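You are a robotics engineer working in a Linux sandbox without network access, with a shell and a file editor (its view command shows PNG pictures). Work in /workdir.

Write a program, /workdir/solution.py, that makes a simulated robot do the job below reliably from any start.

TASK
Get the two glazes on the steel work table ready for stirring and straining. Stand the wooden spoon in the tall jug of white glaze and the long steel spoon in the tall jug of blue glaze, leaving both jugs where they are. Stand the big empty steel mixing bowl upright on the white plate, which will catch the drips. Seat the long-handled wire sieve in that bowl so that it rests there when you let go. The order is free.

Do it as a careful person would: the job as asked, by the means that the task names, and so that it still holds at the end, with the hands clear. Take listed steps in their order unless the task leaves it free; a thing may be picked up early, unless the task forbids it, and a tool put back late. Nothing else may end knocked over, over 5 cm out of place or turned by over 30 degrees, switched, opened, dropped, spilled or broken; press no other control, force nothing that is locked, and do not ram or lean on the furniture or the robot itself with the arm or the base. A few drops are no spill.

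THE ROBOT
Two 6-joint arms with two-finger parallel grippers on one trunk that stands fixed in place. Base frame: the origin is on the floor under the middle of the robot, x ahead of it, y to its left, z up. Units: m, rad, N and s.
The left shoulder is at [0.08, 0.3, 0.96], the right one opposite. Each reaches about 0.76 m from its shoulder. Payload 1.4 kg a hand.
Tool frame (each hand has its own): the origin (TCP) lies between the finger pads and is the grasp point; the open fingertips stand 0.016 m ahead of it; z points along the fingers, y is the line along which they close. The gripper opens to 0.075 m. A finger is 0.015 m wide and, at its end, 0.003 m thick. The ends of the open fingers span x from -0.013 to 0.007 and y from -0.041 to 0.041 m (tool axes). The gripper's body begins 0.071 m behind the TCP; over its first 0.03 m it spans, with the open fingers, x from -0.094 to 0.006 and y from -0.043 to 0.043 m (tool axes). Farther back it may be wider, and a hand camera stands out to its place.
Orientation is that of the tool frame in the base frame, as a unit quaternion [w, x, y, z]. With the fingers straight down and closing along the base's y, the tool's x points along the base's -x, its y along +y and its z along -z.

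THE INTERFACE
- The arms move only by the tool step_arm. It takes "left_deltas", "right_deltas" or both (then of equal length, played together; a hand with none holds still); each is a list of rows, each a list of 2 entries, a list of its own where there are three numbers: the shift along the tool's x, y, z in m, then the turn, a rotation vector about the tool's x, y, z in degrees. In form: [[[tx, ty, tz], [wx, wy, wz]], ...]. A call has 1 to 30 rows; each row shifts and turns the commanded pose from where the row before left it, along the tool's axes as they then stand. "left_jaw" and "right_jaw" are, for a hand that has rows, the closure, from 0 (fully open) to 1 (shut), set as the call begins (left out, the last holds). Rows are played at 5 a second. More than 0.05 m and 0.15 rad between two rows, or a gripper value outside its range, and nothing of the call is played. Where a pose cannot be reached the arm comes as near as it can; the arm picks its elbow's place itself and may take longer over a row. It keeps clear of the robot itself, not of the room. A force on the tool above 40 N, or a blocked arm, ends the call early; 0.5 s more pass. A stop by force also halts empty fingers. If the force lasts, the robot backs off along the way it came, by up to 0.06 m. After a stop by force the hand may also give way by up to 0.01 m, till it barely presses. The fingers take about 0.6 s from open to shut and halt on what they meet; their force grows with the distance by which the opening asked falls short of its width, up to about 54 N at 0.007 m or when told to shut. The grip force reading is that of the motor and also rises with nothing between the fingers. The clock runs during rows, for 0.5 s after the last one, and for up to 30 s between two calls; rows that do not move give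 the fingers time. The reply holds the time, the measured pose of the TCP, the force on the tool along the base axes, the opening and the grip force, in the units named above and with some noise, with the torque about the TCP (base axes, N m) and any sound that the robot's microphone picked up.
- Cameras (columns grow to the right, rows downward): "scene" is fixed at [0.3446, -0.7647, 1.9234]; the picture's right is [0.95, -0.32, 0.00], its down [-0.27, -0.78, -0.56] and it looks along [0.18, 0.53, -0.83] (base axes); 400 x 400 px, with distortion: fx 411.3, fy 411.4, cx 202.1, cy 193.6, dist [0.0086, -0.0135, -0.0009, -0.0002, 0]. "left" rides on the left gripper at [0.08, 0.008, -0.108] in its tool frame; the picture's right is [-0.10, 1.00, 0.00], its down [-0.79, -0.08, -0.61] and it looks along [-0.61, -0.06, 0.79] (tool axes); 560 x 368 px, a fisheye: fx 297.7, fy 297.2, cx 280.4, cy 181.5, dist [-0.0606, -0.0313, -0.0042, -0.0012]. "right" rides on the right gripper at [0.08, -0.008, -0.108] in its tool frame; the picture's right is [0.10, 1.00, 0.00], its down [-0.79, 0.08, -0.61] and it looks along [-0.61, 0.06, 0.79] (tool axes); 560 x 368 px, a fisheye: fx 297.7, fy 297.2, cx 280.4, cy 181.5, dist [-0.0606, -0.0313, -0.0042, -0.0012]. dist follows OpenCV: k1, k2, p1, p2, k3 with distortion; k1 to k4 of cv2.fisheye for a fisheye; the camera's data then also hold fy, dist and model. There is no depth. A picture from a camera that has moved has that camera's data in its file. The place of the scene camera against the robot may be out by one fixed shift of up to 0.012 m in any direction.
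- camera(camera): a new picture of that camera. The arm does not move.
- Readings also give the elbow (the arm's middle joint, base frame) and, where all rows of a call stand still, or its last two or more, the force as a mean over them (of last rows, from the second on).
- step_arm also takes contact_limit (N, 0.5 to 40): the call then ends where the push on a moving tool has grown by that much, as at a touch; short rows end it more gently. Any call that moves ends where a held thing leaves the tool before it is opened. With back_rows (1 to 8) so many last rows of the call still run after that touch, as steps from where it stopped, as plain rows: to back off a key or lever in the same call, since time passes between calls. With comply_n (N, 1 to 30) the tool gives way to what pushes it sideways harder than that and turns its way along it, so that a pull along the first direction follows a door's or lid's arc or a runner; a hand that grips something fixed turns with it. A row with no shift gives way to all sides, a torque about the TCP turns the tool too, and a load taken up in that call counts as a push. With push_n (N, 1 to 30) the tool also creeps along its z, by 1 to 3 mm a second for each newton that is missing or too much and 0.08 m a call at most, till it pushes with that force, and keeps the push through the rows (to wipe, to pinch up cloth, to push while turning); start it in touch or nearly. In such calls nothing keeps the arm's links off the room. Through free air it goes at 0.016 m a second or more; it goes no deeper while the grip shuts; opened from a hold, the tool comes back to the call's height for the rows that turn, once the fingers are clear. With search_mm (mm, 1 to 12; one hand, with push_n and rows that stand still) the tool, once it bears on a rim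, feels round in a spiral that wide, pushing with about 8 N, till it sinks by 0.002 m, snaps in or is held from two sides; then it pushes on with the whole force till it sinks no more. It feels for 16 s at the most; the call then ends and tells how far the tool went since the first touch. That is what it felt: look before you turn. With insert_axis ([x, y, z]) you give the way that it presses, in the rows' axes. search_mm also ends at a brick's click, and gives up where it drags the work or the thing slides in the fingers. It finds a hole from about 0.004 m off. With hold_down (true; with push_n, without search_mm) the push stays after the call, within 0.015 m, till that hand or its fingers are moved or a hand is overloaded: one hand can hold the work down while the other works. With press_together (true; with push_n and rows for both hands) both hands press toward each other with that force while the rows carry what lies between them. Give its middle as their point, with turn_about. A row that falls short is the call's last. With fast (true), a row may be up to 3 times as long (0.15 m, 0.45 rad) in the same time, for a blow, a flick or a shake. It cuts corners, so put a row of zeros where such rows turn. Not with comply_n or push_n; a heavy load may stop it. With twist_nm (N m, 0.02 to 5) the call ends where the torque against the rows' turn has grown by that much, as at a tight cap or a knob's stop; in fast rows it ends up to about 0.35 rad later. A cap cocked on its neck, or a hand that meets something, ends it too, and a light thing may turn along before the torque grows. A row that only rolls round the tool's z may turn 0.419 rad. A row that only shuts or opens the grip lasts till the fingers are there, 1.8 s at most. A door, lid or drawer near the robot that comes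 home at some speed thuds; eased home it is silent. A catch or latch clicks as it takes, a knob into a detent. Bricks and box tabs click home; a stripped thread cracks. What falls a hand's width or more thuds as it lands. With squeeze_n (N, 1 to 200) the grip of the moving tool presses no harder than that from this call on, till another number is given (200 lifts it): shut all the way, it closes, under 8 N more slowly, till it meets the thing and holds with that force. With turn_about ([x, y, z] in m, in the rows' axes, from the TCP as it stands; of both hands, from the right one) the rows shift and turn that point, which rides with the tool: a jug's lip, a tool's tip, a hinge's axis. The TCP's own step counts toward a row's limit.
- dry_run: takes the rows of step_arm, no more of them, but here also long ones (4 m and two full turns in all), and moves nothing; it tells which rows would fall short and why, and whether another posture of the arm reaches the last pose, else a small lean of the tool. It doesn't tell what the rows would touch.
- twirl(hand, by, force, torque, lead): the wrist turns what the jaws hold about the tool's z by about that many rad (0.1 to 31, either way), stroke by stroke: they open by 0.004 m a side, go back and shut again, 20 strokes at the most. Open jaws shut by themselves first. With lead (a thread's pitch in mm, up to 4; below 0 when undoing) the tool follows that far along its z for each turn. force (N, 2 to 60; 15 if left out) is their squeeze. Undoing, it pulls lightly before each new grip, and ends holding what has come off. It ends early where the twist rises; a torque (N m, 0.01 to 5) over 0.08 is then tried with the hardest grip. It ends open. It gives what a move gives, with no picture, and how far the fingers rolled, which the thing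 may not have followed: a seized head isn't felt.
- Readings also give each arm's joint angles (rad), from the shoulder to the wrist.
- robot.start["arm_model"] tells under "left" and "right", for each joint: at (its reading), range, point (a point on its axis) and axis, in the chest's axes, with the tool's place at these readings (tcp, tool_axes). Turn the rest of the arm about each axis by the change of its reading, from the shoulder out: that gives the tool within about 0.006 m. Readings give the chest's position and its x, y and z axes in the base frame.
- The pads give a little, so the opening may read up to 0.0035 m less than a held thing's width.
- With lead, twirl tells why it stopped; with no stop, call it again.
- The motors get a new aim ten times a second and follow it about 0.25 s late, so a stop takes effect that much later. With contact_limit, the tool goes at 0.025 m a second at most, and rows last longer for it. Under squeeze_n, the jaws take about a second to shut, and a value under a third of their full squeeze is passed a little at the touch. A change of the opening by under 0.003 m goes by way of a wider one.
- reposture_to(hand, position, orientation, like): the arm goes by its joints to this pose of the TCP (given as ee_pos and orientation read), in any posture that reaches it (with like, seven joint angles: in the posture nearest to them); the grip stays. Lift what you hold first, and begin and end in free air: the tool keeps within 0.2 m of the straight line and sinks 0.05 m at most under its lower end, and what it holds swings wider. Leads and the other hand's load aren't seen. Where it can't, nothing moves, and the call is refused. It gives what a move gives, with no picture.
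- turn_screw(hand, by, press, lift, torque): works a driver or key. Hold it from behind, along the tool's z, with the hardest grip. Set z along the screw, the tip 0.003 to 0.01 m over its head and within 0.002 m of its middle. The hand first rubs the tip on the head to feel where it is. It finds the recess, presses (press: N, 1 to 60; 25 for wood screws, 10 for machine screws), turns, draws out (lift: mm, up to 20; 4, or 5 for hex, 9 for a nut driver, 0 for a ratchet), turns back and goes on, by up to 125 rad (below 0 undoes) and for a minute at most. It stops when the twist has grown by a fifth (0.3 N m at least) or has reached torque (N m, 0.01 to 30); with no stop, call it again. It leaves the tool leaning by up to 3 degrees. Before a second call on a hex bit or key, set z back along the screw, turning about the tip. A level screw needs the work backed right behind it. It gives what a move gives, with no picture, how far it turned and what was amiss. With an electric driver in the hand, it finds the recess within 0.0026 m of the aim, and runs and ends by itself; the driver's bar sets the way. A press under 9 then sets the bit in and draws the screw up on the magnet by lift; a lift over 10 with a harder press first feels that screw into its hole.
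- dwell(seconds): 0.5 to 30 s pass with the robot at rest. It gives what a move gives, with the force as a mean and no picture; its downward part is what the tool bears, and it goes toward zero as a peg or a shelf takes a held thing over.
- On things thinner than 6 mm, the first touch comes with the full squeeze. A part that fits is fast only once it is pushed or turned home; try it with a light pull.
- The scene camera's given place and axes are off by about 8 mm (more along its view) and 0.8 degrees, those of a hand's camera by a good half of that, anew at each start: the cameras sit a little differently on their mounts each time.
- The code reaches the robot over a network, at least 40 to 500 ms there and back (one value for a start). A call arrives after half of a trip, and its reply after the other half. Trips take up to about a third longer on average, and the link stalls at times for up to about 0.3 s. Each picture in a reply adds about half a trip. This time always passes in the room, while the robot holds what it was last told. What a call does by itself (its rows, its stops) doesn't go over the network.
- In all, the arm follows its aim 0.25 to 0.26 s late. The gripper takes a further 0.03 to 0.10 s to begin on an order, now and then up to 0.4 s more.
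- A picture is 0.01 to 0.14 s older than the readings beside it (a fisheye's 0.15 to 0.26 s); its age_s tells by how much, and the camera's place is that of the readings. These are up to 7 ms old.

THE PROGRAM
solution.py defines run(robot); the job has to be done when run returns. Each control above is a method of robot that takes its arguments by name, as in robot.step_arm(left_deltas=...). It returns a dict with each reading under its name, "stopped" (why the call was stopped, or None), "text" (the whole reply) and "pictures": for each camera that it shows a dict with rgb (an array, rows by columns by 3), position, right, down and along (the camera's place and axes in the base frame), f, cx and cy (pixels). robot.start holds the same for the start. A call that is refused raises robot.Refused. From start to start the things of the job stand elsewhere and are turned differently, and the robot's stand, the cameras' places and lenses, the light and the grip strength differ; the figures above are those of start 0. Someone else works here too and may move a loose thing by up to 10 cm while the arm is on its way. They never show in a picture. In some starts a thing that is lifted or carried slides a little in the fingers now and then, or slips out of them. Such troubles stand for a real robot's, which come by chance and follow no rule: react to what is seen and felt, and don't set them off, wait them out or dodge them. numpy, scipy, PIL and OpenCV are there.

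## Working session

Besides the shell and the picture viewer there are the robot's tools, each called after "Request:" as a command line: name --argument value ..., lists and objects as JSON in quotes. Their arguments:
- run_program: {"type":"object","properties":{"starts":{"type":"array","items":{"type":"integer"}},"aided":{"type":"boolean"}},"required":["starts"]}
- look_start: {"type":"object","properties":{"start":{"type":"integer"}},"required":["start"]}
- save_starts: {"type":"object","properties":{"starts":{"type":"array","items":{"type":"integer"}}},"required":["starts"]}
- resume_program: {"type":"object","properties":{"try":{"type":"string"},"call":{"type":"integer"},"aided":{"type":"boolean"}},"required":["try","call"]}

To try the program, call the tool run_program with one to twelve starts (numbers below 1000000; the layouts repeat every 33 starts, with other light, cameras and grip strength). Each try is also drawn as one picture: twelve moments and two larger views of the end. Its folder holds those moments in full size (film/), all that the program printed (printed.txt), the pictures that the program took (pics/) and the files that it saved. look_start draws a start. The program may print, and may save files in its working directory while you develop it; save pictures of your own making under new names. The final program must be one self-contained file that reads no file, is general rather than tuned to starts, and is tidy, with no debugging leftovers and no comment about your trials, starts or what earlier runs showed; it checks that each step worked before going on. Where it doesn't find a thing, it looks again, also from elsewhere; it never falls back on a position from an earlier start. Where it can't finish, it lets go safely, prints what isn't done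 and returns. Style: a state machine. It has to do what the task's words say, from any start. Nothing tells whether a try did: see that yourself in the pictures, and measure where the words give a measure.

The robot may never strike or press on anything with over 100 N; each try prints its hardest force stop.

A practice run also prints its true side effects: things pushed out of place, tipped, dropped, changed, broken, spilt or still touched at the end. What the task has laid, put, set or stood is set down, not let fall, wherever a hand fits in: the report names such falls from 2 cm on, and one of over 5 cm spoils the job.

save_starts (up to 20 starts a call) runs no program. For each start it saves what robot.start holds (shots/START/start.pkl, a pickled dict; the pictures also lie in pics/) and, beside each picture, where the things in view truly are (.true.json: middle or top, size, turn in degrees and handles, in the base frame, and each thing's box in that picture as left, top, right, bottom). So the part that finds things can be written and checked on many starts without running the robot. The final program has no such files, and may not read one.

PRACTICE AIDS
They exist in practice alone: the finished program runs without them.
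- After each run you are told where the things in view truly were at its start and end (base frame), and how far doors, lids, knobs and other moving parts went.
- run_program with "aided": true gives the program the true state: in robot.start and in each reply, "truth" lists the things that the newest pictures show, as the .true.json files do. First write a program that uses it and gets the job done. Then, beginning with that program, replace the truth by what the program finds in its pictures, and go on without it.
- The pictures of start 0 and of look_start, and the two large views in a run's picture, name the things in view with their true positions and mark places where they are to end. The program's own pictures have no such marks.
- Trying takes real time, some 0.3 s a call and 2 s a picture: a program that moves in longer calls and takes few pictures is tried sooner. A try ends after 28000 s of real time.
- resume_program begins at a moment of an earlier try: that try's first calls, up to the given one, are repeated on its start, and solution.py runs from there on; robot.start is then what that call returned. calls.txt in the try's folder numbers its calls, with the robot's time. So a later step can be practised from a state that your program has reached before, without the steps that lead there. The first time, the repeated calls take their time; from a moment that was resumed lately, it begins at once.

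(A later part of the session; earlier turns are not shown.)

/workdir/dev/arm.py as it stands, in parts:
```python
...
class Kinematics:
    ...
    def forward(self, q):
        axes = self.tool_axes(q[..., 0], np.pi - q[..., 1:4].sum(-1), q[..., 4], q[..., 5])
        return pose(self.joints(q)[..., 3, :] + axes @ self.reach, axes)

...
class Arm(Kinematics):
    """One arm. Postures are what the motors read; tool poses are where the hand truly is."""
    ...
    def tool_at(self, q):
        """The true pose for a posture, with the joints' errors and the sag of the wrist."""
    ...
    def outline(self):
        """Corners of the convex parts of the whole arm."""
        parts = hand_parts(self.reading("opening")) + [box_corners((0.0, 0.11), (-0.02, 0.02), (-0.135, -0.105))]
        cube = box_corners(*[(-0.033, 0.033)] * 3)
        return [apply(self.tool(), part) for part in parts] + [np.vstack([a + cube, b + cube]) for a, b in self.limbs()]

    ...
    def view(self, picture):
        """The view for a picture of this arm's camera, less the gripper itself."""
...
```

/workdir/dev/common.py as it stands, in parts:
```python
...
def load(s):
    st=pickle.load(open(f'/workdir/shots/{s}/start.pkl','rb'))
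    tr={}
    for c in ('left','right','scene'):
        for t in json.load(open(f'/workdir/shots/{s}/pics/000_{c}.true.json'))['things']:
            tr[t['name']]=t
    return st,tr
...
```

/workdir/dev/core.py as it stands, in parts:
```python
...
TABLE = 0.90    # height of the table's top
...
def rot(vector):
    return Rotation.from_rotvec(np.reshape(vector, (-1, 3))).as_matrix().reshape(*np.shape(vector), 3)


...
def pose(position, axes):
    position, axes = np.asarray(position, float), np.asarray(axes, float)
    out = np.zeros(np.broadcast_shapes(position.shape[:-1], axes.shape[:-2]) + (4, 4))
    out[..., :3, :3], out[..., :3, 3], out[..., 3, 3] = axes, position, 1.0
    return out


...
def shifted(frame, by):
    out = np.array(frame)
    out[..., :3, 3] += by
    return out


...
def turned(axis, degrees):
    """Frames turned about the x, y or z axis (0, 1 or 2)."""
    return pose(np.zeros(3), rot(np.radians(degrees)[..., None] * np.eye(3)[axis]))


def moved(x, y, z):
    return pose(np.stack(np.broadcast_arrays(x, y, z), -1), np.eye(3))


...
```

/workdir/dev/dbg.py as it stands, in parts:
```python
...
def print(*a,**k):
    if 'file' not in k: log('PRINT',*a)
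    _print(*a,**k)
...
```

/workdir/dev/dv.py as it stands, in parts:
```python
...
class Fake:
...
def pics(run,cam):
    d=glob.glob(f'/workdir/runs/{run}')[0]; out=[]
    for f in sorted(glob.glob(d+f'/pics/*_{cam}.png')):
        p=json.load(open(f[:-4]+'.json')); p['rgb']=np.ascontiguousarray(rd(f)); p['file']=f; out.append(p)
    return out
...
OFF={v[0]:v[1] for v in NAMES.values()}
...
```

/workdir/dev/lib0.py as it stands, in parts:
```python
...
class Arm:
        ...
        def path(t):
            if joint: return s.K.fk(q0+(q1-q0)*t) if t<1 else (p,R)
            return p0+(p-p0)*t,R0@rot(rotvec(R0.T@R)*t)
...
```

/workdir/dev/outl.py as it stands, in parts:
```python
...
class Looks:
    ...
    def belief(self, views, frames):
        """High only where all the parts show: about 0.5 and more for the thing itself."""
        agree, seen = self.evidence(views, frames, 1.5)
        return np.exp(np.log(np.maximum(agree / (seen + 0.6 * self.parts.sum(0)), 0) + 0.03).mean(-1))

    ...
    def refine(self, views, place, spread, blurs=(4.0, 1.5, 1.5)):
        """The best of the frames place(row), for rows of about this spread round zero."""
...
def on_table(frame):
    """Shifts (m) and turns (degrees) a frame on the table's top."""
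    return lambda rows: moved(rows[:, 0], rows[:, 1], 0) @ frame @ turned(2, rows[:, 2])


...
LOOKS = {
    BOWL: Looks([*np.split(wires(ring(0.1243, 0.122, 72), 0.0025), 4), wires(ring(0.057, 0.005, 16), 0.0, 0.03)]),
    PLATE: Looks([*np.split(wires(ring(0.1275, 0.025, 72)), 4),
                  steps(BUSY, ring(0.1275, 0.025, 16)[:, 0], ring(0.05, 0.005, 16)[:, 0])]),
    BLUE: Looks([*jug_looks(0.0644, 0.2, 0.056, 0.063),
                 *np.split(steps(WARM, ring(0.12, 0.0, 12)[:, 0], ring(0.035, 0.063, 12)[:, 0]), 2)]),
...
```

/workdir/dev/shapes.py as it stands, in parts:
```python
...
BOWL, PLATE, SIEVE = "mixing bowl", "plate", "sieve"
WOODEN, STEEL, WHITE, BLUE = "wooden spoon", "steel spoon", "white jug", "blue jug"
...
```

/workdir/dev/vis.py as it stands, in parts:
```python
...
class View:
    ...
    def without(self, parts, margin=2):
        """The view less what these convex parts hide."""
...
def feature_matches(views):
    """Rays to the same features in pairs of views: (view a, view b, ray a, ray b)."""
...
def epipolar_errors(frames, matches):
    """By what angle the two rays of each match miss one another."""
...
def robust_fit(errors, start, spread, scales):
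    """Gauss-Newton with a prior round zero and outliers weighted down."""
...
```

View /tmp/w1.png

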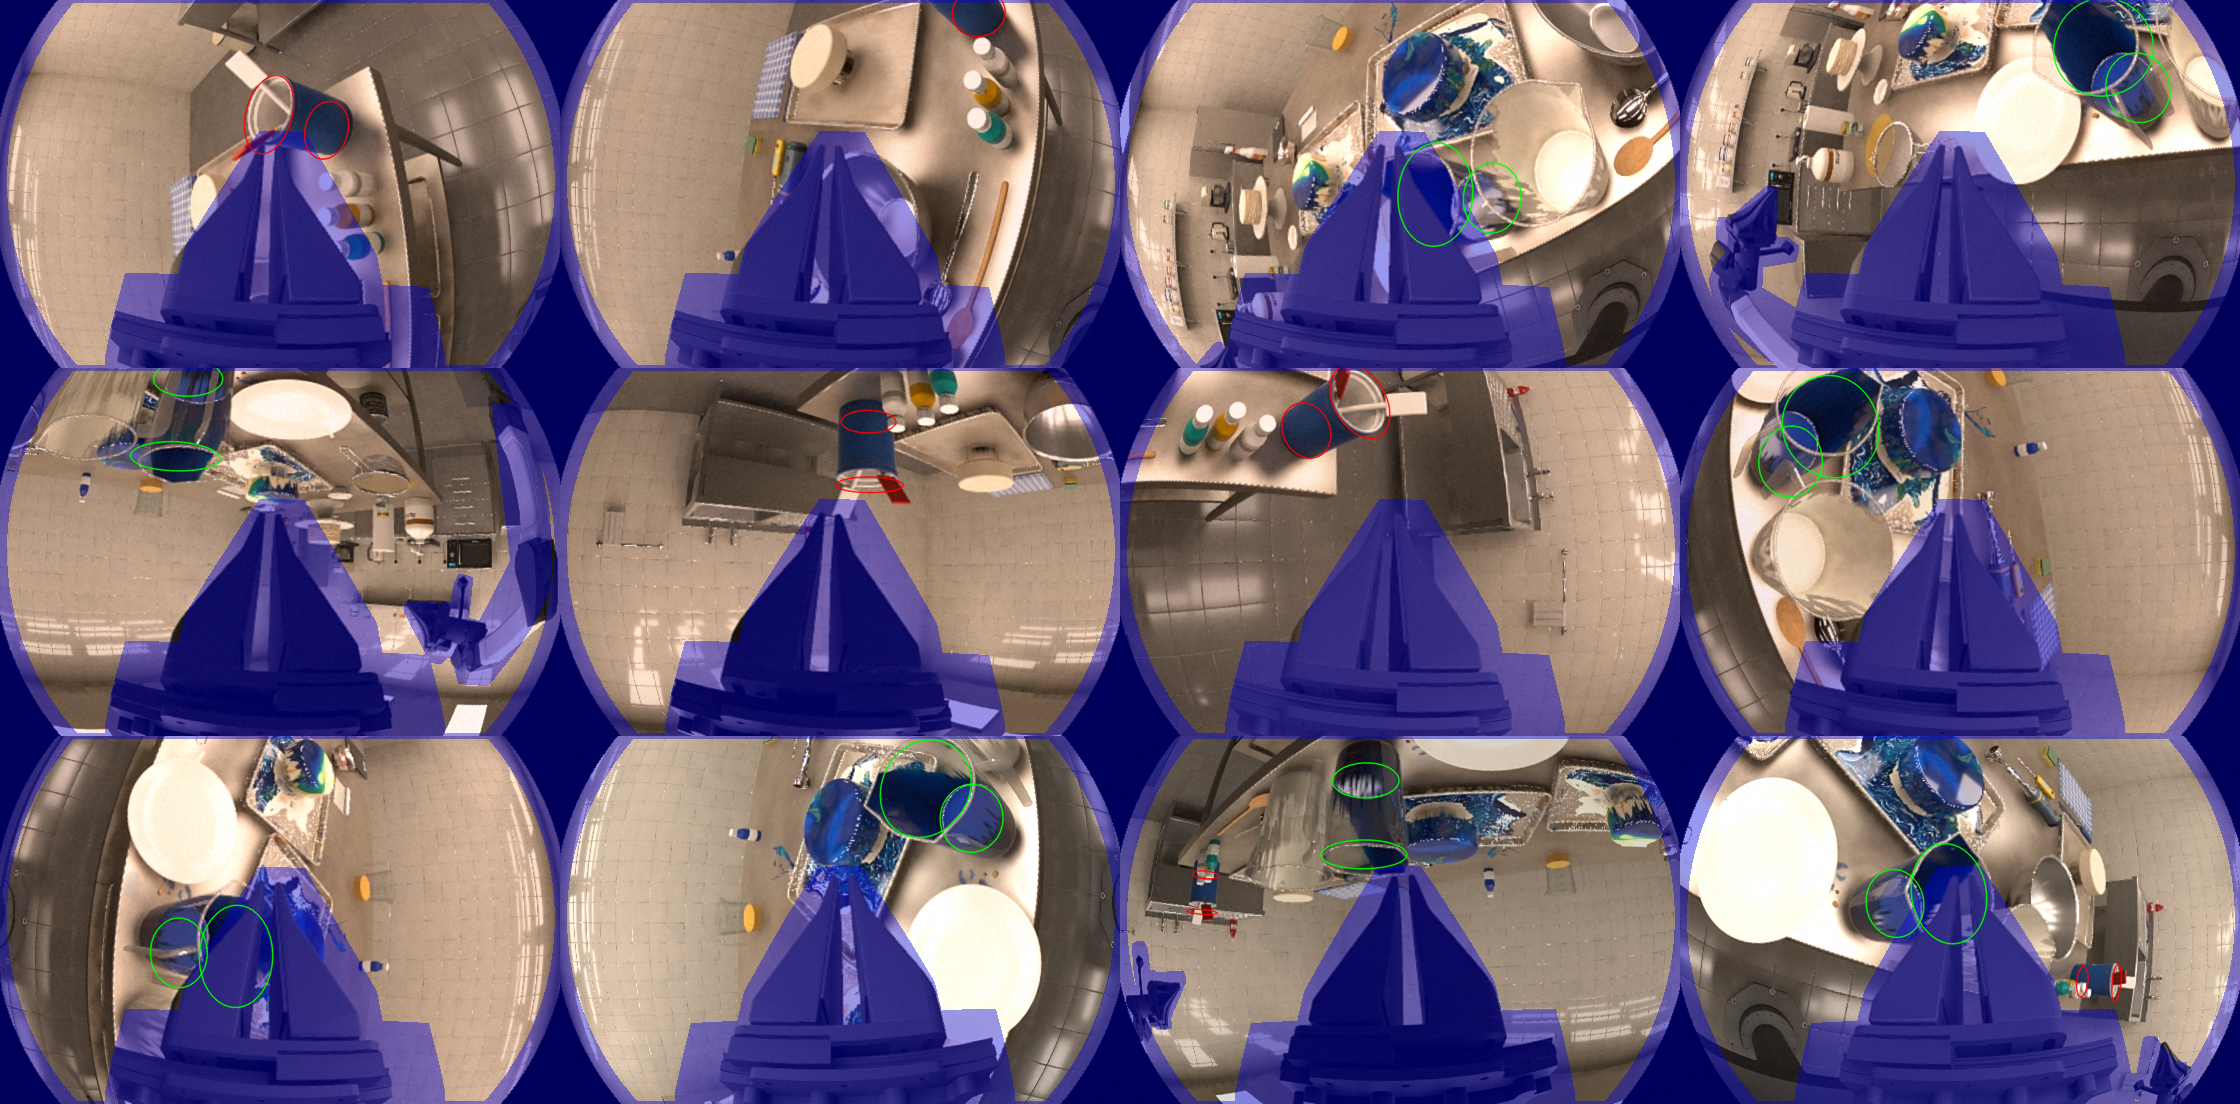

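```bash
cd /workdir/dev; export OMP_NUM_THREADS=1; pkill -f w3.py; cat > cal1.py <<'E'
from resurvey import *
import sys
RUNS='038_start1003 038_start1008 035_start228 038_start1001 038_start1004 038_start1011 037_start211 038_start1010 038_start1007 038_start1000 032_start319 032_start324'.split()
def truth(s):
    tr={}
    for k in range(s%33,2000,33):
        if os.path.exists(f'/workdir/shots/{k}/start.pkl'): tr.update(load(k)[1])
    tr.update(load(s)[1])
    return {NAMES[n][0]:t for n,t in tr.items() if n in NAMES}
def true_frame(n,t):
    F=moved(t['centre'][0],t['centre'][1],TABLE)@turned(2,t['yaw']); return F@moved(OFF[n],0,0)
def prep(run):
    s=int(run.split('start')[1]); st,tr=load(s); A=[Arm(Fake(st),h) for h in ('right','left')]; A[0].other,A[1].other=A[::-1]
    out=[]
    for a,n in zip(A,(12,10)):
        o=a.other; o.reply={o.hand+'_opening':0.004}; o.posture=lambda o=o:o.parked; a.reply={a.hand+'_opening':0.004}
        P=[p for p in pics(run,a.hand) if not os.path.basename(p['file']).startswith('000')][:n]
        own=[a.view(p).without(o.outline()) for p in P]
        cf=f'/tmp/m_{run}_{a.hand}.pkl'
        if not os.path.exists(cf): pickle.dump(feature_matches(own),open(cf,'wb'))
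        out.append((a,own,pickle.load(open(cf,'rb'))))
    return out,truth(s)
def judge(views,T):
    res=[]
    for n in (BOWL,BLUE,PLATE,SIEVE,WHITE,WOODEN,STEEL):
        if n not in T: res.append((np.nan,np.nan,np.nan)); continue
        F0=true_frame(n,T[n]); F=LOOKS[n].refine(views,on_table(F0),(0.006,0.006,3))
        res.append((LOOKS[n].belief(views,F[None])[0],*(1000*(F-F0)[:2,3])))
    return np.array(res)
SC=np.array([20, 12, 6, 3, 1.5, 1]) / 298
SP=np.r_[np.radians([1, 3, 3, 3]), [0.004] * 3, [0.006] * 3]
def base(a,own,m):
    Q=np.array([v.posture for v in own])
    def cams(x):
        a.turn_error, a.mount = x[:4], pose(x[4:7], rot(x[7:10])) @ a.built_mount
        return a.tool_at(Q) @ a.mount
    x=robust_fit(lambda x: epipolar_errors(cams(x), m), np.zeros(10), SP, SC)
    return x,cams
def quality(F,m):
    e=abs(epipolar_errors(F,m))*298; return '%d in1 %.2f med %.2f'%(len(e),(e<1).mean(),np.median(e[e<6]))
if __name__=='__main__':
  for run in RUNS[int(sys.argv[1])::2]:
    P,T=prep(run); print(run); V=[]; per=[]
    for a,own,m in P:
        x,cams=base(a,own,m); F=cams(x); n=len(own)
        def cams2(y): return cams(y[:10])@np.linalg.inv(a.mount)@pose(np.zeros((n,3)),rot(y[10:].reshape(n,3)))@a.mount
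        y=robust_fit(lambda y: epipolar_errors(cams2(y), m), np.r_[x,np.zeros(3*n)], np.r_[SP,[0.003]*(3*n)], SC[2:]); F2=cams2(y)
        print('  ',a.hand,np.degrees(x[:4]).round(1),(x[4:7]*1000).round(),np.degrees(x[7:]).round(1),quality(F,m),'->',quality(F2,m),np.degrees(y[:4]).round(1)); print(np.degrees(y[10:].reshape(n,3)).T.round(1))
        V+=own; per.append((F,F2))
    for k in (0,1):
        for v,f in zip(V,np.vstack([p[k] for p in per])): v.frame=f
        r=judge(V,T); print('  belief',r[:,0].round(2),'ex',r[:,1].round(),'ey',r[:,2].round())
E
(python3 cal1.py 0 > /tmp/c0.txt 2>&1 &); python3 cal1.py 1 > /tmp/c1.txt 2>&1; sleep 10; cat /tmp/c0.txt /tmp/c1.txt
```

```text
038_start1003
   right [0.6 0.6 2.1 3. ] [ 4.  4. -2.] [-0.3 -0.8  0. ] 1889 in1 0.27 med 0.83 -> 1889 in1 0.31 med 0.64 [0.5 0.1 2.  2.9]
[[ 0.1  0.2 -0.1 -0.1  0.1  0.1  0.1 -0.2 -0.2 -0.1  0.1 -0. ]
 [-0.1 -0.2 -0.  -0.1 -0.1  0.1  0.2 -0.  -0.1  0.   0.  -0. ]
 [ 0.1  0.   0.   0.  -0.1 -0.1 -0.1 -0.1 -0.   0.1  0.   0.1]]
   left [ 0.2 -5.  -1.4 -1.2] [ 0. -3. -3.] [ 0.3 -0.2 -0. ] 1366 in1 0.40 med 0.46 -> 1366 in1 0.43 med 0.40 [ 0.1 -4.7 -1.3 -1.3]
[[-0.2  0.   0.1  0.   0.1  0.1  0.1  0.  -0.1  0. ]
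 [ 0.1 -0.1 -0.1 -0.  -0.1  0.   0.  -0.  -0.   0.1]
 [ 0.  -0.  -0.   0.1 -0.2  0.1 -0.1 -0.  -0.   0.1]]
  belief [0.5  0.28 0.59 0.38 0.39 0.74 0.79] ex [ 5.  3. -2. -5.  3.  1.  4.] ey [ 8.  8. -1.  3.  7.  7.  5.]
  belief [0.51 0.29 0.62 0.38 0.37 0.73 0.8 ] ex [ 2.  1.  1. -4.  2.  0.  3.] ey [ 7.  9. -0.  3.  5.  6.  4.]
035_start228
   right [1.1 0.4 1.5 1.4] [-1.  2.  1.] [-0.4 -0.3  0. ] 1907 in1 0.32 med 0.60 -> 1907 in1 0.34 med 0.51 [0.5 0.4 2.2 1.1]
[[-0.   0.   0.1  0.   0.1 -0.2 -0.1  0.1 -0.  -0.  -0.  -0. ]
 [ 0.   0.2  0.1 -0.1 -0.1 -0.   0.1  0.1 -0.  -0.1 -0.1 -0.1]
 [ 0.1 -0.  -0.1  0.1 -0.1 -0.   0.  -0.   0.   0.  -0.   0. ]]
   left [-0.9 -3.4  2.8  0.6] [ 4.  1. -6.] [0.  0.2 0. ] 1746 in1 0.39 med 0.42 -> 1746 in1 0.41 med 0.36 [-0.8 -3.4  2.6  0.8]
[[-0.1  0.   0.1 -0.1 -0.1  0.1  0.  -0.   0.   0.1]
 [ 0.1 -0.1  0.   0.1  0.  -0.1  0.  -0.   0.   0.1]
 [ 0.1 -0.  -0.1  0.  -0.   0.2 -0.1 -0.1 -0.1  0.1]]
  belief [0.47 0.41 0.68 0.48 0.36 0.67 0.82] ex [-4. -1. -5. -2.  0. -0. -1.] ey [ 3. -2.  0.  6.  0.  3.  3.]
  belief [0.49 0.42 0.71 0.5  0.37 0.67 0.83] ex [-4. -2. -4. -2. -0. -1. -1.] ey [ 5. -2. -0.  6.  0.  3.  4.]
038_start1004
   right [ 0.9 -0.9 -0.8  2.8] [ 7.  1. -0.] [-0.2 -0.2  0. ] 1909 in1 0.38 med 0.48 -> 1909 in1 0.39 med 0.42 [ 0.7 -1.  -0.6  2.7]
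[[ 0.   0.1  0.  -0.1 -0.  -0.   0.  -0.  -0.1 -0.   0.   0.1]
 [ 0.   0.  -0.1 -0.   0.   0.1 -0.   0.1 -0.1 -0.  -0.  -0. ]
 [ 0.  -0.  -0.1  0.1  0.  -0.1 -0.1  0.1 -0.  -0.1  0.1  0.1]]
   left [-0.1 -2.1 -2.  -1.8] [-1.  1. -2.] [-0.1 -0.1 -0. ] 1208 in1 0.42 med 0.40 -> 1208 in1 0.43 med 0.34 [-0.1 -2.  -1.8 -1.9]
[[-0.   0.1  0.  -0.  -0.1  0.1  0.   0.  -0.  -0.1]
 [ 0.1 -0.1 -0.1  0.   0.1  0.   0.   0.1 -0.1 -0.1]
 [ 0.  -0.   0.   0.  -0.   0.  -0.   0.  -0.   0.1]]
  belief [0.56 0.39 0.81 0.51 0.35 0.73 0.86] ex [-1.  0. -4. -3. -0. -3. -1.] ey [ 2.  2.  1. -0.  3.  3.  2.]
  belief [0.56 0.39 0.87 0.55 0.36 0.73 0.86] ex [-2.  0. -5. -2. -1. -4. -1.] ey [ 2.  2. -1.  1.  3.  3.  2.]
037_start211
   right [ 0.6 -0.9  1.3  3.3] [2. 2. 1.] [-0.3 -0.1  0. ] 2134 in1 0.37 med 0.42 -> 2134 in1 0.37 med 0.38 [ 0.4 -0.9  1.4  3.2]
[[ 0.   0.   0.   0.   0.1 -0.  -0.  -0.  -0.1  0.   0.  -0. ]
 [ 0.   0.  -0.  -0.1 -0.   0.1  0.   0.  -0.   0.  -0.1 -0. ]
 [ 0.1 -0.  -0.1 -0.  -0.  -0.1 -0.   0.   0.  -0.   0.1  0.1]]
   left [ 0.7 -4.8 -1.9 -0.6] [ 5.  1. -3.] [ 0.3  0.3 -0. ] 1699 in1 0.37 med 0.45 -> 1699 in1 0.40 med 0.42 [ 0.  -4.6 -1.7 -0.8]
[[-0.2  0.1 -0.   0.  -0.   0.2  0.  -0.  -0.1  0.1]
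 [ 0.2 -0.2 -0.1  0.  -0.   0.  -0.   0.1  0.   0.1]
 [ 0.1 -0.  -0.1 -0.  -0.1  0.1 -0.1  0.1  0.   0. ]]
  belief [0.61 0.37 0.78 0.52 0.46 0.76 0.86] ex [-4. -1. -4. -3. -1. -5. -3.] ey [5. 4. 3. 7. 3. 4. 5.]
  belief [0.6  0.36 0.78 0.52 0.45 0.75 0.85] ex [-4. -1. -4. -2. -2. -5. -4.] ey [5. 3. 3. 6. 2. 4. 4.]
038_start1007
   right [0.8 0.2 0.5 3.4] [-1.  0. -1.] [-0.4 -0.1  0. ] 2115 in1 0.38 med 0.44 -> 2115 in1 0.38 med 0.40 [ 0.6 -0.   0.7  3.3]
[[-0.   0.   0.1  0.   0.1 -0.1 -0.   0.  -0.1 -0.  -0.  -0. ]
 [ 0.1  0.  -0.  -0.1 -0.1  0.1  0.1  0.1 -0.  -0.1 -0.1 -0.1]
 [ 0.  -0.  -0.1  0.   0.  -0.1 -0.1 -0.   0.1 -0.   0.1  0. ]]
   left [-0.  -0.3 -1.2  0.5] [-5.  2. -4.] [ 0.5 -0.3  0. ] 1689 in1 0.43 med 0.37 -> 1689 in1 0.44 med 0.33 [ 0.1 -0.3 -1.4  0.5]
[[-0.1  0.1  0.   0.   0.1  0.1  0.  -0.  -0.1 -0.1]
 [ 0.1 -0.2 -0.1 -0.   0.1  0.1  0.   0.  -0.  -0.1]
 [ 0.  -0.  -0.1  0.1 -0.  -0.  -0.   0.1  0.   0. ]]
  belief [0.72 0.54 0.89 0.68 0.48 0.75 0.89] ex [-4. -2. -8. -4. -2. -3. -2.] ey [ 7.  1.  1. -3.  2.  5.  5.]
  belief [0.72 0.56 0.95 0.73 0.48 0.75 0.89] ex [-5. -3. -7. -3. -2. -3. -2.] ey [ 7.  1.  0. -3.  1.  4.  5.]
032_start319
   right [ 0.6  4.3  0.4 -1.8] [-5. -3.  1.] [ 0.3 -0.2 -0. ] 2242 in1 0.37 med 0.45 -> 2242 in1 0.38 med 0.43 [ 0.5  4.6  0.4 -1.8]
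[[-0.   0.1  0.1  0.   0.  -0.1  0.1  0.1 -0.  -0.  -0.1 -0. ]
 [-0.   0.  -0.  -0.  -0.   0.1  0.1  0.  -0.1 -0.  -0.1 -0. ]
 [ 0.  -0.   0.   0.  -0.  -0.   0.   0.  -0.  -0.1  0.1  0. ]]
   left [-1.1 -1.7  1.6  2. ] [ 2.  0. -5.] [-0.4 -0.2  0. ] 1239 in1 0.45 med 0.40 -> 1239 in1 0.46 med 0.35 [-0.9 -1.6  1.3  2.1]
[[-0.1  0.  -0.   0.  -0.   0.1 -0.  -0.   0.  -0. ]
 [ 0.1 -0.1 -0.1 -0.   0.   0.   0.   0.   0.  -0.1]
 [ 0.1 -0.  -0.   0.1 -0.1  0.1 -0.1  0.  -0.  -0. ]]
  belief [0.6  0.44 0.79 0.62 0.35 0.65 0.8 ] ex [ -4.  -0. -10.  -5.   0.   3.   1.] ey [  3. -10.   1.  -1.  -1.   2.   2.]
  belief [0.6  0.44 0.8  0.63 0.32 0.64 0.79] ex [-1.  1. -9. -5.  3.  5.  4.] ey [ 2. -9.  1. -1. -1.  3.  2.]
038_start1008
   right [ 1.3 -5.6 -1.3  0.9] [ 8.  1. -1.] [0.  0.4 0. ] 2198 in1 0.33 med 0.54 -> 2198 in1 0.35 med 0.44 [ 0.7 -5.8 -1.2  0.6]
[[-0.   0.2  0.  -0.  -0.1 -0.1  0.   0.2 -0.1 -0.1 -0.   0.1]
 [ 0.   0.1  0.1 -0.  -0.1 -0.  -0.   0.1 -0.1  0.   0.  -0. ]
 [-0.  -0.1 -0.   0.   0.   0.  -0.1 -0.   0.1  0.   0.1  0. ]]
   left [-0.6  3.2  4.1  0.9] [-8. -4.  3.] [0.1 0.  0. ] 1812 in1 0.42 med 0.53 -> 1812 in1 0.44 med 0.38 [-0.1  3.5  3.8  1.1]
[[-0.   0.   0.   0.   0.2 -0.  -0.1 -0.1  0.  -0. ]
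 [-0.1 -0.1 -0.1  0.   0.1  0.1  0.  -0.   0.  -0. ]
 [ 0.   0.1  0.  -0.1  0.   0.  -0.  -0.1 -0.1  0.1]]
  belief [0.5  0.41 0.6  0.46 0.34 0.68 0.73] ex [-0. -1. -5.  6. -4. -5. -0.] ey [-2.  9. 12. -4.  5.  1.  0.]
  belief [0.52 0.42 0.63 0.5  0.35 0.69 0.74] ex [-1. -2. -4.  6. -4. -6. -2.] ey [-3.  9. 11. -4.  5.  0. -0.]
038_start1001
   right [-0.3  0.8  2.3 -0.6] [-1.  5.  3.] [-0.4 -0.1 -0. ] 1551 in1 0.40 med 0.48 -> 1551 in1 0.40 med 0.44 [-0.1  0.9  2.2 -0.5]
[[-0.   0.   0.1  0.  -0.  -0.1  0.1  0.  -0.1 -0.1 -0.1 -0. ]
 [-0.   0.  -0.  -0.  -0.   0.1  0.   0.1 -0.1 -0.1 -0.  -0. ]
 [ 0.1  0.  -0.1 -0.  -0.1 -0.   0.   0.  -0.  -0.   0.1  0. ]]
   left [-0.8 -0.8  1.4  4. ] [-7.  3. -7.] [-0.1  0.2  0.1] 1554 in1 0.42 med 0.45 -> 1554 in1 0.44 med 0.35 [-0.5 -0.3  0.8  4.3]
[[-0.   0.1  0.  -0.  -0.1  0.1 -0.  -0.1 -0.  -0. ]
 [ 0.  -0.2 -0.   0.   0.1  0.1 -0.1 -0.   0.  -0. ]
 [ 0.1  0.  -0.   0.1 -0.1  0.1 -0.1 -0.  -0.   0. ]]
  belief [0.52 0.43 0.77 0.67 0.33 0.68 0.83] ex [-5. -1. -8. -7. -1. -2. -2.] ey [2. 1. 4. 0. 1. 4. 3.]
  belief [0.58 0.45 0.82 0.73 0.36 0.71 0.85] ex [-5. -0. -3. -2. -1. -2. -2.] ey [ 3.  1.  2.  2. -0.  4.  3.]
038_start1011
   right [ 1.   0.5 -1.4  3.4] [6. 1. 2.] [ 0.1 -0.1  0. ] 1963 in1 0.38 med 0.53 -> 1963 in1 0.40 med 0.43 [ 0.9  0.5 -1.4  3.3]
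[[ 0.1  0.1  0.  -0.1  0.   0.   0.1 -0.1 -0.1 -0.   0.   0.1]
 [ 0.   0.  -0.1 -0.1  0.1  0.1 -0.   0.1 -0.  -0.  -0.1  0. ]
 [ 0.1  0.  -0.1  0.   0.  -0.1 -0.1  0.   0.  -0.1  0.1  0. ]]
   left [ 0.   2.5  0.4 -2.2] [ 5. -3. -3.] [ 0.2 -0.5 -0. ] 1893 in1 0.41 med 0.42 -> 1893 in1 0.42 med 0.35 [ 0.3  2.5  0.2 -2. ]
[[ 0.   0.1  0.1 -0.  -0.1 -0.  -0.1 -0.   0.   0. ]
 [ 0.1 -0.1 -0.  -0.   0.1  0.   0.   0.  -0.2 -0.1]
 [ 0.   0.   0.1 -0.   0.  -0.  -0.1  0.1 -0.1 -0. ]]
  belief [0.66 0.45 0.72 0.59 0.39 0.72 0.85] ex [ 2.  2. -1.  3.  2.  3.  4.] ey [ 6.  4.  2. -3.  4.  4.  3.]
  belief [0.67 0.47 0.75 0.6  0.41 0.73 0.85] ex [ 2.  0. -1.  3.  1.  3.  4.] ey [ 5.  4.  1. -3.  3.  3.  3.]
038_start1010
   right [ 1.3 -0.4 -0.2 -2.5] [-5.  3.  3.] [-0.6 -0.1 -0. ] 1755 in1 0.40 med 0.42 -> 1755 in1 0.41 med 0.36 [ 0.8 -0.1  0.3 -2.7]
[[ 0.   0.   0.   0.   0.  -0.2  0.   0.  -0.1 -0.1 -0.  -0. ]
 [-0.   0.1 -0.  -0.  -0.1  0.1  0.1  0.1 -0.  -0.1 -0.  -0.1]
 [ 0.1  0.   0.1  0.  -0.  -0.1 -0.  -0.   0.  -0.  -0.   0. ]]
   left [ 0.6 -0.  -2.2  0. ] [-9. -0.  1.] [-0.  -0.2  0. ] 1187 in1 0.42 med 0.41 -> 1187 in1 0.44 med 0.35 [ 0.1  0.1 -1.7 -0.3]
[[-0.1  0.   0.   0.1  0.1 -0.   0.   0.  -0.  -0.1]
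 [ 0.1 -0.1 -0.1 -0.   0.1 -0.   0.1  0.  -0.  -0.1]
 [-0.  -0.   0.  -0.  -0.  -0.1 -0.   0.   0.   0. ]]
  belief [0.7  0.5  0.85 0.73 0.46 0.77 0.83] ex [-4. -1. -8. -5. -1. -3. -2.] ey [ 1. -2. -1. -4. -1.  1. -1.]
  belief [0.72 0.5  0.88 0.76 0.46 0.76 0.83] ex [-2. -0. -6. -4. -0. -1. -0.] ey [ 1. -1. -1. -4. -1.  1. -1.]
038_start1000
   right [ 0.5  2.8 -0.9  1.8] [2. 3. 0.] [-0.4 -0.4  0. ] 1949 in1 0.36 med 0.48 -> 1949 in1 0.38 med 0.42 [ 0.7  2.7 -1.1  1.8]
[[ 0.   0.1  0.1 -0.1  0.  -0.1  0.1 -0.  -0.1 -0.1 -0.   0. ]
 [-0.1  0.  -0.1 -0.  -0.1  0.2  0.   0.  -0.1 -0.   0.  -0. ]
 [ 0.1 -0.  -0.   0.1 -0.  -0.2 -0.1  0.1  0.  -0.   0.  -0. ]]
   left [-0.4 -3.3  1.9 -0.5] [-4.  1. -6.] [-0.  -0.4 -0. ] 1484 in1 0.41 med 0.43 -> 1484 in1 0.42 med 0.39 [-0.4 -3.2  2.  -0.5]
[[-0.1 -0.   0.   0.  -0.   0.1 -0.   0.  -0.1  0. ]
 [ 0.1 -0.1 -0.1  0.   0.1 -0.1 -0.   0.  -0.   0.1]
 [ 0.1 -0.  -0.   0.  -0.   0.1 -0.  -0.  -0.   0.1]]
  belief [0.63 0.44 0.77 0.62 0.34 0.73 0.81] ex [ 4.  1. -8. -7.  4.  7.  7.] ey [ 4. -1. -0.  1.  4.  4.  3.]
  belief [0.63 0.44 0.78 0.61 0.34 0.74 0.82] ex [ 5.  2. -6. -6.  4.  7.  7.] ey [5. 0. 1. 1. 5. 3. 3.]
032_start324
   right [ 0.9 -1.7  0.4 -1.2] [ 0. -1. -2.] [ 0.1  0.3 -0. ] 2286 in1 0.36 med 0.51 -> 2286 in1 0.38 med 0.40 [ 0.7 -1.4  0.8 -1.4]
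[[-0.   0.   0.1  0.   0.  -0.1 -0.   0.1 -0.   0.1 -0.  -0.1]
 [ 0.   0.   0.1  0.1 -0.1  0.   0.   0.  -0.   0.  -0.1 -0. ]
 [ 0.1 -0.1 -0.1  0.  -0.   0.1 -0.1 -0.   0.1 -0.1  0.   0. ]]
   left [-0.4 -2.9  1.5 -2.7] [-1.  5. -2.] [-0.3 -0.4 -0. ] 1443 in1 0.44 med 0.40 -> 1443 in1 0.46 med 0.34 [-0.2 -2.8  1.5 -2.6]
[[-0.1  0.   0.  -0.  -0.1  0.1 -0.  -0.   0.  -0. ]
 [ 0.  -0.1  0.  -0.   0.  -0.   0.1  0.  -0.1  0. ]
 [ 0.1 -0.  -0.   0.1 -0.1  0.1 -0.1 -0.  -0.1  0.1]]
  belief [0.63 0.52 0.81 0.5  0.45 0.63 0.6 ] ex [-11.  -0.  -8.  -5.  -3.  -7.  -5.] ey [ 1. -2. -3. -3. -1.  3. -2.]
  belief [0.64 0.52 0.8  0.53 0.45 0.64 0.61] ex [-8.  0. -8. -4. -1. -4. -3.] ey [ 1. -1. -3. -3. -0.  1. -1.]
```

```bash
cd /workdir/dev; export OMP_NUM_THREADS=1; cat > cal2.py <<'E'
from cal1 import *
def jointmodel(a,own,m,x0,sj,sp):
    Q=np.array([v.posture for v in own]); n=len(Q)
    def cams(x):
        a.turn_error, a.mount = x[:4], pose(x[4:7], rot(x[7:10])) @ a.built_mount
        T=a.tool_at(Q); d=a.forward(Q+x[10:16])[:,:3,3]-a.forward(Q)[:,:3,3]
        return shifted(T,d) @ a.mount, d
    y=robust_fit(lambda y: epipolar_errors(cams(y)[0], m), np.r_[x0,np.zeros(6)], np.r_[SP,sj], SC[2:])
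    F,d=cams(y); return y,F,d
def pertrans(a,own,m,x0,cams,sp):
    n=len(own)
    c2=lambda y: shifted(cams(y[:10]),y[10:].reshape(n,3))
    y=robust_fit(lambda y: epipolar_errors(c2(y), m), np.r_[x0,np.zeros(3*n)], np.r_[SP,[sp]*(3*n)], SC[2:]); return y,c2(y)
for run in RUNS[int(sys.argv[1])::2]:
    P,T=prep(run); print(run); V=[]; per=[]
    for a,own,m in P:
        x,cams=base(a,own,m); F=cams(x); n=len(own)
        y,F2,d=jointmodel(a,own,m,x,np.radians([0.3,0.5,0.5,1,1,0.01]),0)
        z,F3=pertrans(a,own,m,x,cams,0.002)
        print('  ',a.hand,quality(F,m),'->',quality(F2,m),'->',quality(F3,m),np.degrees(x[:4]).round(1),np.degrees(y[:4]).round(1),np.degrees(y[10:]).round(1),'meand',(d.mean(0)*1000).round())
        V+=own; per.append((F,F2,F3))
    for k in (0,1,2):
        for v,f in zip(V,np.vstack([p[k] for p in per])): v.frame=f
        r=judge(V,T); print('  belief',r[:,0].round(2),'ex',r[:,1].round(),'ey',r[:,2].round())
E
(python3 cal2.py 0 > /tmp/c0.txt 2>&1 &); python3 cal2.py 1 > /tmp/c1.txt 2>&1; sleep 10; cat /tmp/c0.txt /tmp/c1.txt
```

```text
038_start1003
   right 1889 in1 0.27 med 0.83 -> 1889 in1 0.29 med 0.71 -> 1889 in1 0.30 med 0.66 [0.6 0.6 2.1 3. ] [0.3 0.5 2.  3. ] [-0.  -0.2 -0.   0.  -1.3  0. ] meand [-1. -3.  1.]
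   left 1366 in1 0.40 med 0.46 -> 1366 in1 0.42 med 0.44 -> 1366 in1 0.44 med 0.38 [ 0.2 -5.  -1.4 -1.2] [-0.  -5.  -1.2 -1.3] [ 0.  -0.1  0.   1.2 -0.6 -0. ] meand [-2. -2. -3.]
  belief [0.5  0.28 0.59 0.38 0.39 0.74 0.79] ex [ 5.  3. -2. -5.  3.  1.  4.] ey [ 8.  8. -1.  3.  7.  7.  5.]
  belief [0.51 0.33 0.62 0.4  0.35 0.69 0.78] ex [ 5.  6. -8. -9.  6.  2.  4.] ey [ 3.  8. -3. -0.  1.  5.  4.]
  belief [0.5  0.31 0.62 0.38 0.34 0.69 0.79] ex [ 4. -3. -5. -7.  3.  1.  3.] ey [ 8. -8. -0.  3.  4.  7.  7.]
035_start228
   right 1907 in1 0.32 med 0.60 -> 1907 in1 0.34 med 0.55 -> 1907 in1 0.35 med 0.47 [1.1 0.4 1.5 1.4] [1.1 0.4 2.  1.2] [-0.1  0.1 -0.  -0.5  1.7  0. ] meand [1. 3. 1.]
   left 1746 in1 0.39 med 0.42 -> 1746 in1 0.41 med 0.36 -> 1746 in1 0.41 med 0.34 [-0.9 -3.4  2.8  0.6] [-0.9 -3.5  2.9  0.5] [ 0.1 -0.3  0.   2.   1.1  0. ] meand [-5.  2. -5.]
  belief [0.47 0.41 0.68 0.48 0.36 0.67 0.82] ex [-4. -1. -5. -2.  0. -0. -1.] ey [ 3. -2.  0.  6.  0.  3.  3.]
  belief [0.54 0.45 0.73 0.54 0.4  0.72 0.85] ex [ -1.  -2. -15. -12.  -0.   2.   2.] ey [9. 4. 6. 4. 5. 7. 8.]
  belief [0.49 0.42 0.69 0.5  0.39 0.71 0.84] ex [-4. -2. -6. -2. -2. -1. -1.] ey [ 5. -2. -1.  5.  1.  4.  3.]
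038_start1004
   right 1909 in1 0.38 med 0.48 -> 1909 in1 0.39 med 0.44 -> 1909 in1 0.39 med 0.39 [ 0.9 -0.9 -0.8  2.8] [ 0.9 -0.9 -0.9  2.9] [-0.1 -0.2  0.1  0.4 -0.7  0. ] meand [-2. -2. -1.]
   left 1208 in1 0.42 med 0.40 -> 1208 in1 0.42 med 0.37 -> 1208 in1 0.43 med 0.35 [-0.1 -2.1 -2.  -1.8] [-0.3 -2.1 -2.  -1.8] [ 0.  -0.1 -0.1  0.3 -1.4  0. ] meand [-0. -3.  1.]
  belief [0.56 0.39 0.81 0.51 0.35 0.73 0.86] ex [-1.  0. -4. -3. -0. -3. -1.] ey [ 2.  2.  1. -0.  3.  3.  2.]
  belief [0.55 0.39 0.78 0.51 0.34 0.73 0.85] ex [-3. -1. -2.  2. -1. -5. -3.] ey [ 0. -1. -2. -3. -0.  1.  0.]
  belief [0.56 0.39 0.87 0.55 0.37 0.73 0.87] ex [-3. -0. -7. -4. -3. -6. -3.] ey [ 4.  1. -1. -0.  3.  3.  3.]
037_start211
   right 2134 in1 0.37 med 0.42 -> 2134 in1 0.37 med 0.40 -> 2134 in1 0.38 med 0.35 [ 0.6 -0.9  1.3  3.3] [ 0.7 -1.   1.3  3.3] [-0.1 -0.  -0.  -0.1  0.8  0. ] meand [0. 1. 1.]
   left 1699 in1 0.37 med 0.45 -> 1699 in1 0.39 med 0.42 -> 1699 in1 0.40 med 0.39 [ 0.7 -4.8 -1.9 -0.6] [-0.3 -4.7 -1.8 -0.7] [ 0.  -0.4  0.   1.9 -1.4 -0. ] meand [-4. -4. -4.]
  belief [0.61 0.37 0.78 0.52 0.46 0.76 0.86] ex [-4. -1. -4. -3. -1. -5. -3.] ey [5. 4. 3. 7. 3. 4. 5.]
  belief [0.62 0.35 0.7  0.53 0.46 0.76 0.85] ex [-5. -1. -8. -6. -2. -6. -4.] ey [7. 5. 5. 5. 4. 6. 6.]
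  belief [0.63 0.36 0.8  0.52 0.47 0.78 0.87] ex [-6. -1. -5. -4. -4. -7. -5.] ey [5. 2. 2. 6. 2. 4. 4.]
038_start1007
   right 2115 in1 0.38 med 0.44 -> 2115 in1 0.38 med 0.45 -> 2115 in1 0.38 med 0.37 [0.8 0.2 0.5 3.4] [0.9 0.1 0.4 3.5] [-0.1 -0.2 -0.3 -0.8  0.2  0. ] meand [ 0. -0.  6.]
   left 1689 in1 0.43 med 0.37 -> 1689 in1 0.44 med 0.35 -> 1689 in1 0.44 med 0.34 [-0.  -0.3 -1.2  0.5] [-0.2 -0.4 -1.4  0.5] [ 0.  -0.2 -0.2  0.1 -0.8  0. ] meand [-1. -2.  2.]
  belief [0.72 0.54 0.89 0.68 0.48 0.75 0.89] ex [-4. -2. -8. -4. -2. -3. -2.] ey [ 7.  1.  1. -3.  2.  5.  5.]
  belief [0.72 0.5  0.83 0.6  0.48 0.74 0.87] ex [-2.  1. -9. -4.  0. -2. -0.] ey [ 6.  2.  1. -5.  2.  4.  4.]
  belief [0.74 0.56 0.95 0.74 0.5  0.76 0.89] ex [-5. -3. -7. -3. -2. -4. -3.] ey [ 7.  1.  0. -2.  1.  4.  5.]
032_start319
   right 2242 in1 0.37 med 0.45 -> 2242 in1 0.38 med 0.45 -> 2242 in1 0.39 med 0.43 [ 0.6  4.3  0.4 -1.8] [ 0.8  4.6  0.5 -1.8] [-0.1 -0.1 -0.2 -1.   0.9 -0. ] meand [1. 1. 5.]
   left 1239 in1 0.45 med 0.40 -> 1239 in1 0.45 med 0.37 -> 1239 in1 0.46 med 0.34 [-1.1 -1.7  1.6  2. ] [-1.1 -1.7  1.8  1.8] [ 0.1 -0.3 -0.1  1.1  0.7  0. ] meand [-4.  1. -1.]
  belief [0.6  0.44 0.79 0.62 0.35 0.65 0.8 ] ex [ -4.  -0. -10.  -5.   0.   3.   1.] ey [  3. -10.   1.  -1.  -1.   2.   2.]
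  belief [0.65 0.46 0.78 0.68 0.36 0.66 0.8 ] ex [  1.   3. -13. -10.   4.   6.   5.] ey [ 6. -6.  4.  0. -0.  3.  4.]
  belief [0.62 0.44 0.81 0.64 0.33 0.66 0.81] ex [-2.  1. -9. -5.  2.  4.  2.] ey [ 3. -9.  2. -0. -1.  3.  2.]
038_start1008
   right 2198 in1 0.33 med 0.54 -> 2198 in1 0.33 med 0.50 -> 2198 in1 0.35 med 0.42 [ 1.3 -5.6 -1.3  0.9] [ 1.1 -5.7 -1.5  0.9] [-0.1 -0.1  0.2  1.7  0.1  0. ] meand [-3. -0. -6.]
   left 1812 in1 0.42 med 0.53 -> 1812 in1 0.45 med 0.43 -> 1812 in1 0.46 med 0.37 [-0.6  3.2  4.1  0.9] [-0.6  3.2  4.4  0.8] [ 0.1 -0.  -0.4 -1.9  2.2 -0. ] meand [1. 6. 9.]
  belief [0.5  0.41 0.6  0.46 0.34 0.68 0.73] ex [-0. -1. -5.  6. -4. -5. -0.] ey [-2.  9. 12. -4.  5.  1.  0.]
  belief [0.6  0.42 0.7  0.67 0.4  0.74 0.78] ex [ -6.  -5.  -2.   7.  -8. -10.  -6.] ey [-2.  8. 11.  4.  4.  1.  0.]
  belief [0.49 0.42 0.62 0.5  0.35 0.68 0.72] ex [-0. -0. -5.  5. -0. -5. -0.] ey [-3. 10. 11. -5.  6.  1.  1.]
038_start1001
   right 1551 in1 0.40 med 0.48 -> 1551 in1 0.40 med 0.47 -> 1551 in1 0.42 med 0.42 [-0.3  0.8  2.3 -0.6] [-0.1  0.9  2.4 -0.6] [ 0.   0.2  0.1 -0.7  0.7  0. ] meand [2. 1. 1.]
   left 1554 in1 0.42 med 0.45 -> 1554 in1 0.42 med 0.46 -> 1554 in1 0.43 med 0.40 [-0.8 -0.8  1.4  4. ] [-0.7 -0.7  1.3  4.1] [ 0.1 -0.3 -0.3 -0.  -0.1  0. ] meand [-1. -0.  4.]
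  belief [0.52 0.43 0.77 0.67 0.33 0.68 0.83] ex [-5. -1. -8. -7. -1. -2. -2.] ey [2. 1. 4. 0. 1. 4. 3.]
  belief [0.59 0.47 0.87 0.68 0.38 0.72 0.85] ex [-2.  1. -7. -5.  1.  1.  1.] ey [5. 2. 5. 2. 3. 5. 5.]
  belief [0.58 0.47 0.76 0.72 0.4  0.72 0.85] ex [-5. -1. -4. -4. -3. -3. -3.] ey [ 5. -2. -1.  2. -0.  4.  4.]
038_start1011
   right 1963 in1 0.38 med 0.53 -> 1963 in1 0.39 med 0.49 -> 1963 in1 0.40 med 0.43 [ 1.   0.5 -1.4  3.4] [ 1.3  0.4 -1.5  3.5] [-0.1 -0.2 -0.1 -0.1 -0.8  0. ] meand [-1. -2.  2.]
   left 1893 in1 0.41 med 0.42 -> 1893 in1 0.41 med 0.39 -> 1893 in1 0.42 med 0.34 [ 0.   2.5  0.4 -2.2] [ 0.1  2.3  0.3 -2.2] [-0.  -0.4 -0.3 -0.3  1.  -0. ] meand [-2.  2.  6.]
  belief [0.66 0.45 0.72 0.59 0.39 0.72 0.85] ex [ 2.  2. -1.  3.  2.  3.  4.] ey [ 6.  4.  2. -3.  4.  4.  3.]
  belief [0.68 0.5  0.86 0.69 0.41 0.75 0.88] ex [ 0.  0. -2.  1.  1.  0.  2.] ey [ 3.  2.  1. -3.  1.  3.  1.]
  belief [0.72 0.5  0.8  0.6  0.48 0.75 0.87] ex [-2. -2. -5.  1. -2. -1.  0.] ey [ 7.  3.  0. -5.  3.  5.  4.]
038_start1010
   right 1755 in1 0.40 med 0.42 -> 1755 in1 0.40 med 0.37 -> 1755 in1 0.41 med 0.34 [ 1.3 -0.4 -0.2 -2.5] [ 1.3 -0.4  0.  -2.6] [-0.1  0.2 -0.  -0.6  1.4  0. ] meand [2. 2. 1.]
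   left 1187 in1 0.42 med 0.41 -> 1187 in1 0.43 med 0.35 -> 1187 in1 0.43 med 0.36 [ 0.6 -0.  -2.2  0. ] [ 0.4  0.  -2.5  0.2] [-0.   0.2  0.  -0.3 -1.2 -0. ] meand [ 2. -3. -1.]
  belief [0.7  0.5  0.85 0.73 0.46 0.77 0.83] ex [-4. -1. -8. -5. -1. -3. -2.] ey [ 1. -2. -1. -4. -1.  1. -1.]
  belief [0.73 0.52 0.96 0.77 0.48 0.76 0.83] ex [-3. -2. -8. -2. -1. -2. -1.] ey [ 4.  1. -2. -7.  2.  3.  2.]
  belief [0.74 0.5  0.85 0.75 0.49 0.78 0.84] ex [-5. -1. -8. -4. -3. -5. -3.] ey [ 1. -2. -1. -3. -2.  0.  0.]
038_start1000
   right 1949 in1 0.36 med 0.48 -> 1949 in1 0.36 med 0.44 -> 1949 in1 0.37 med 0.40 [ 0.5  2.8 -0.9  1.8] [ 0.7  2.8 -1.2  1.9] [-0.1 -0.3 -0.2 -0.8 -0.3  0. ] meand [-0. -1.  6.]
   left 1484 in1 0.41 med 0.43 -> 1484 in1 0.42 med 0.41 -> 1484 in1 0.43 med 0.38 [-0.4 -3.3  1.9 -0.5] [-0.5 -3.4  1.8 -0.5] [ 0.  -0.1 -0.   1.1  0.   0. ] meand [-2. -0. -3.]
  belief [0.63 0.44 0.77 0.62 0.34 0.73 0.81] ex [ 4.  1. -8. -7.  4.  7.  7.] ey [ 4. -1. -0.  1.  4.  4.  3.]
  belief [0.69 0.45 0.76 0.66 0.37 0.72 0.81] ex [  6.   3. -12. -10.   6.   7.   8.] ey [ 2. -1.  0.  1.  2.  2.  1.]
  belief [0.61 0.44 0.8  0.62 0.34 0.74 0.82] ex [ 1.  0. -8. -7.  2.  4.  4.] ey [ 3. -2. -0.  0.  3.  3.  2.]
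032_start324
   right 2286 in1 0.36 med 0.51 -> 2286 in1 0.37 med 0.42 -> 2286 in1 0.38 med 0.39 [ 0.9 -1.7  0.4 -1.2] [ 1.1 -1.6  1.  -1.5] [-0.1 -0.3 -0.2 -0.4  2.2  0. ] meand [-0.  4.  4.]
   left 1443 in1 0.44 med 0.40 -> 1443 in1 0.45 med 0.36 -> 1443 in1 0.45 med 0.31 [-0.4 -2.9  1.5 -2.7] [-0.2 -3.   1.9 -2.9] [ 0.  -0.1  0.   0.8  1.6  0. ] meand [-3.  4. -2.]
  belief [0.63 0.52 0.81 0.5  0.45 0.63 0.6 ] ex [-11.  -0.  -8.  -5.  -3.  -7.  -5.] ey [ 1. -2. -3. -3. -1.  3. -2.]
  belief [0.69 0.54 0.96 0.58 0.45 0.68 0.65] ex [ -6.  -2. -11.  -9.  -2.  -5.  -3.] ey [9. 3. 2. 1. 2. 7. 7.]
  belief [0.65 0.54 0.83 0.53 0.46 0.66 0.62] ex [-8. -0. -8. -4. -0. -5. -4.] ey [ 1. -2. -4. -3. -1.  2. -1.]
```

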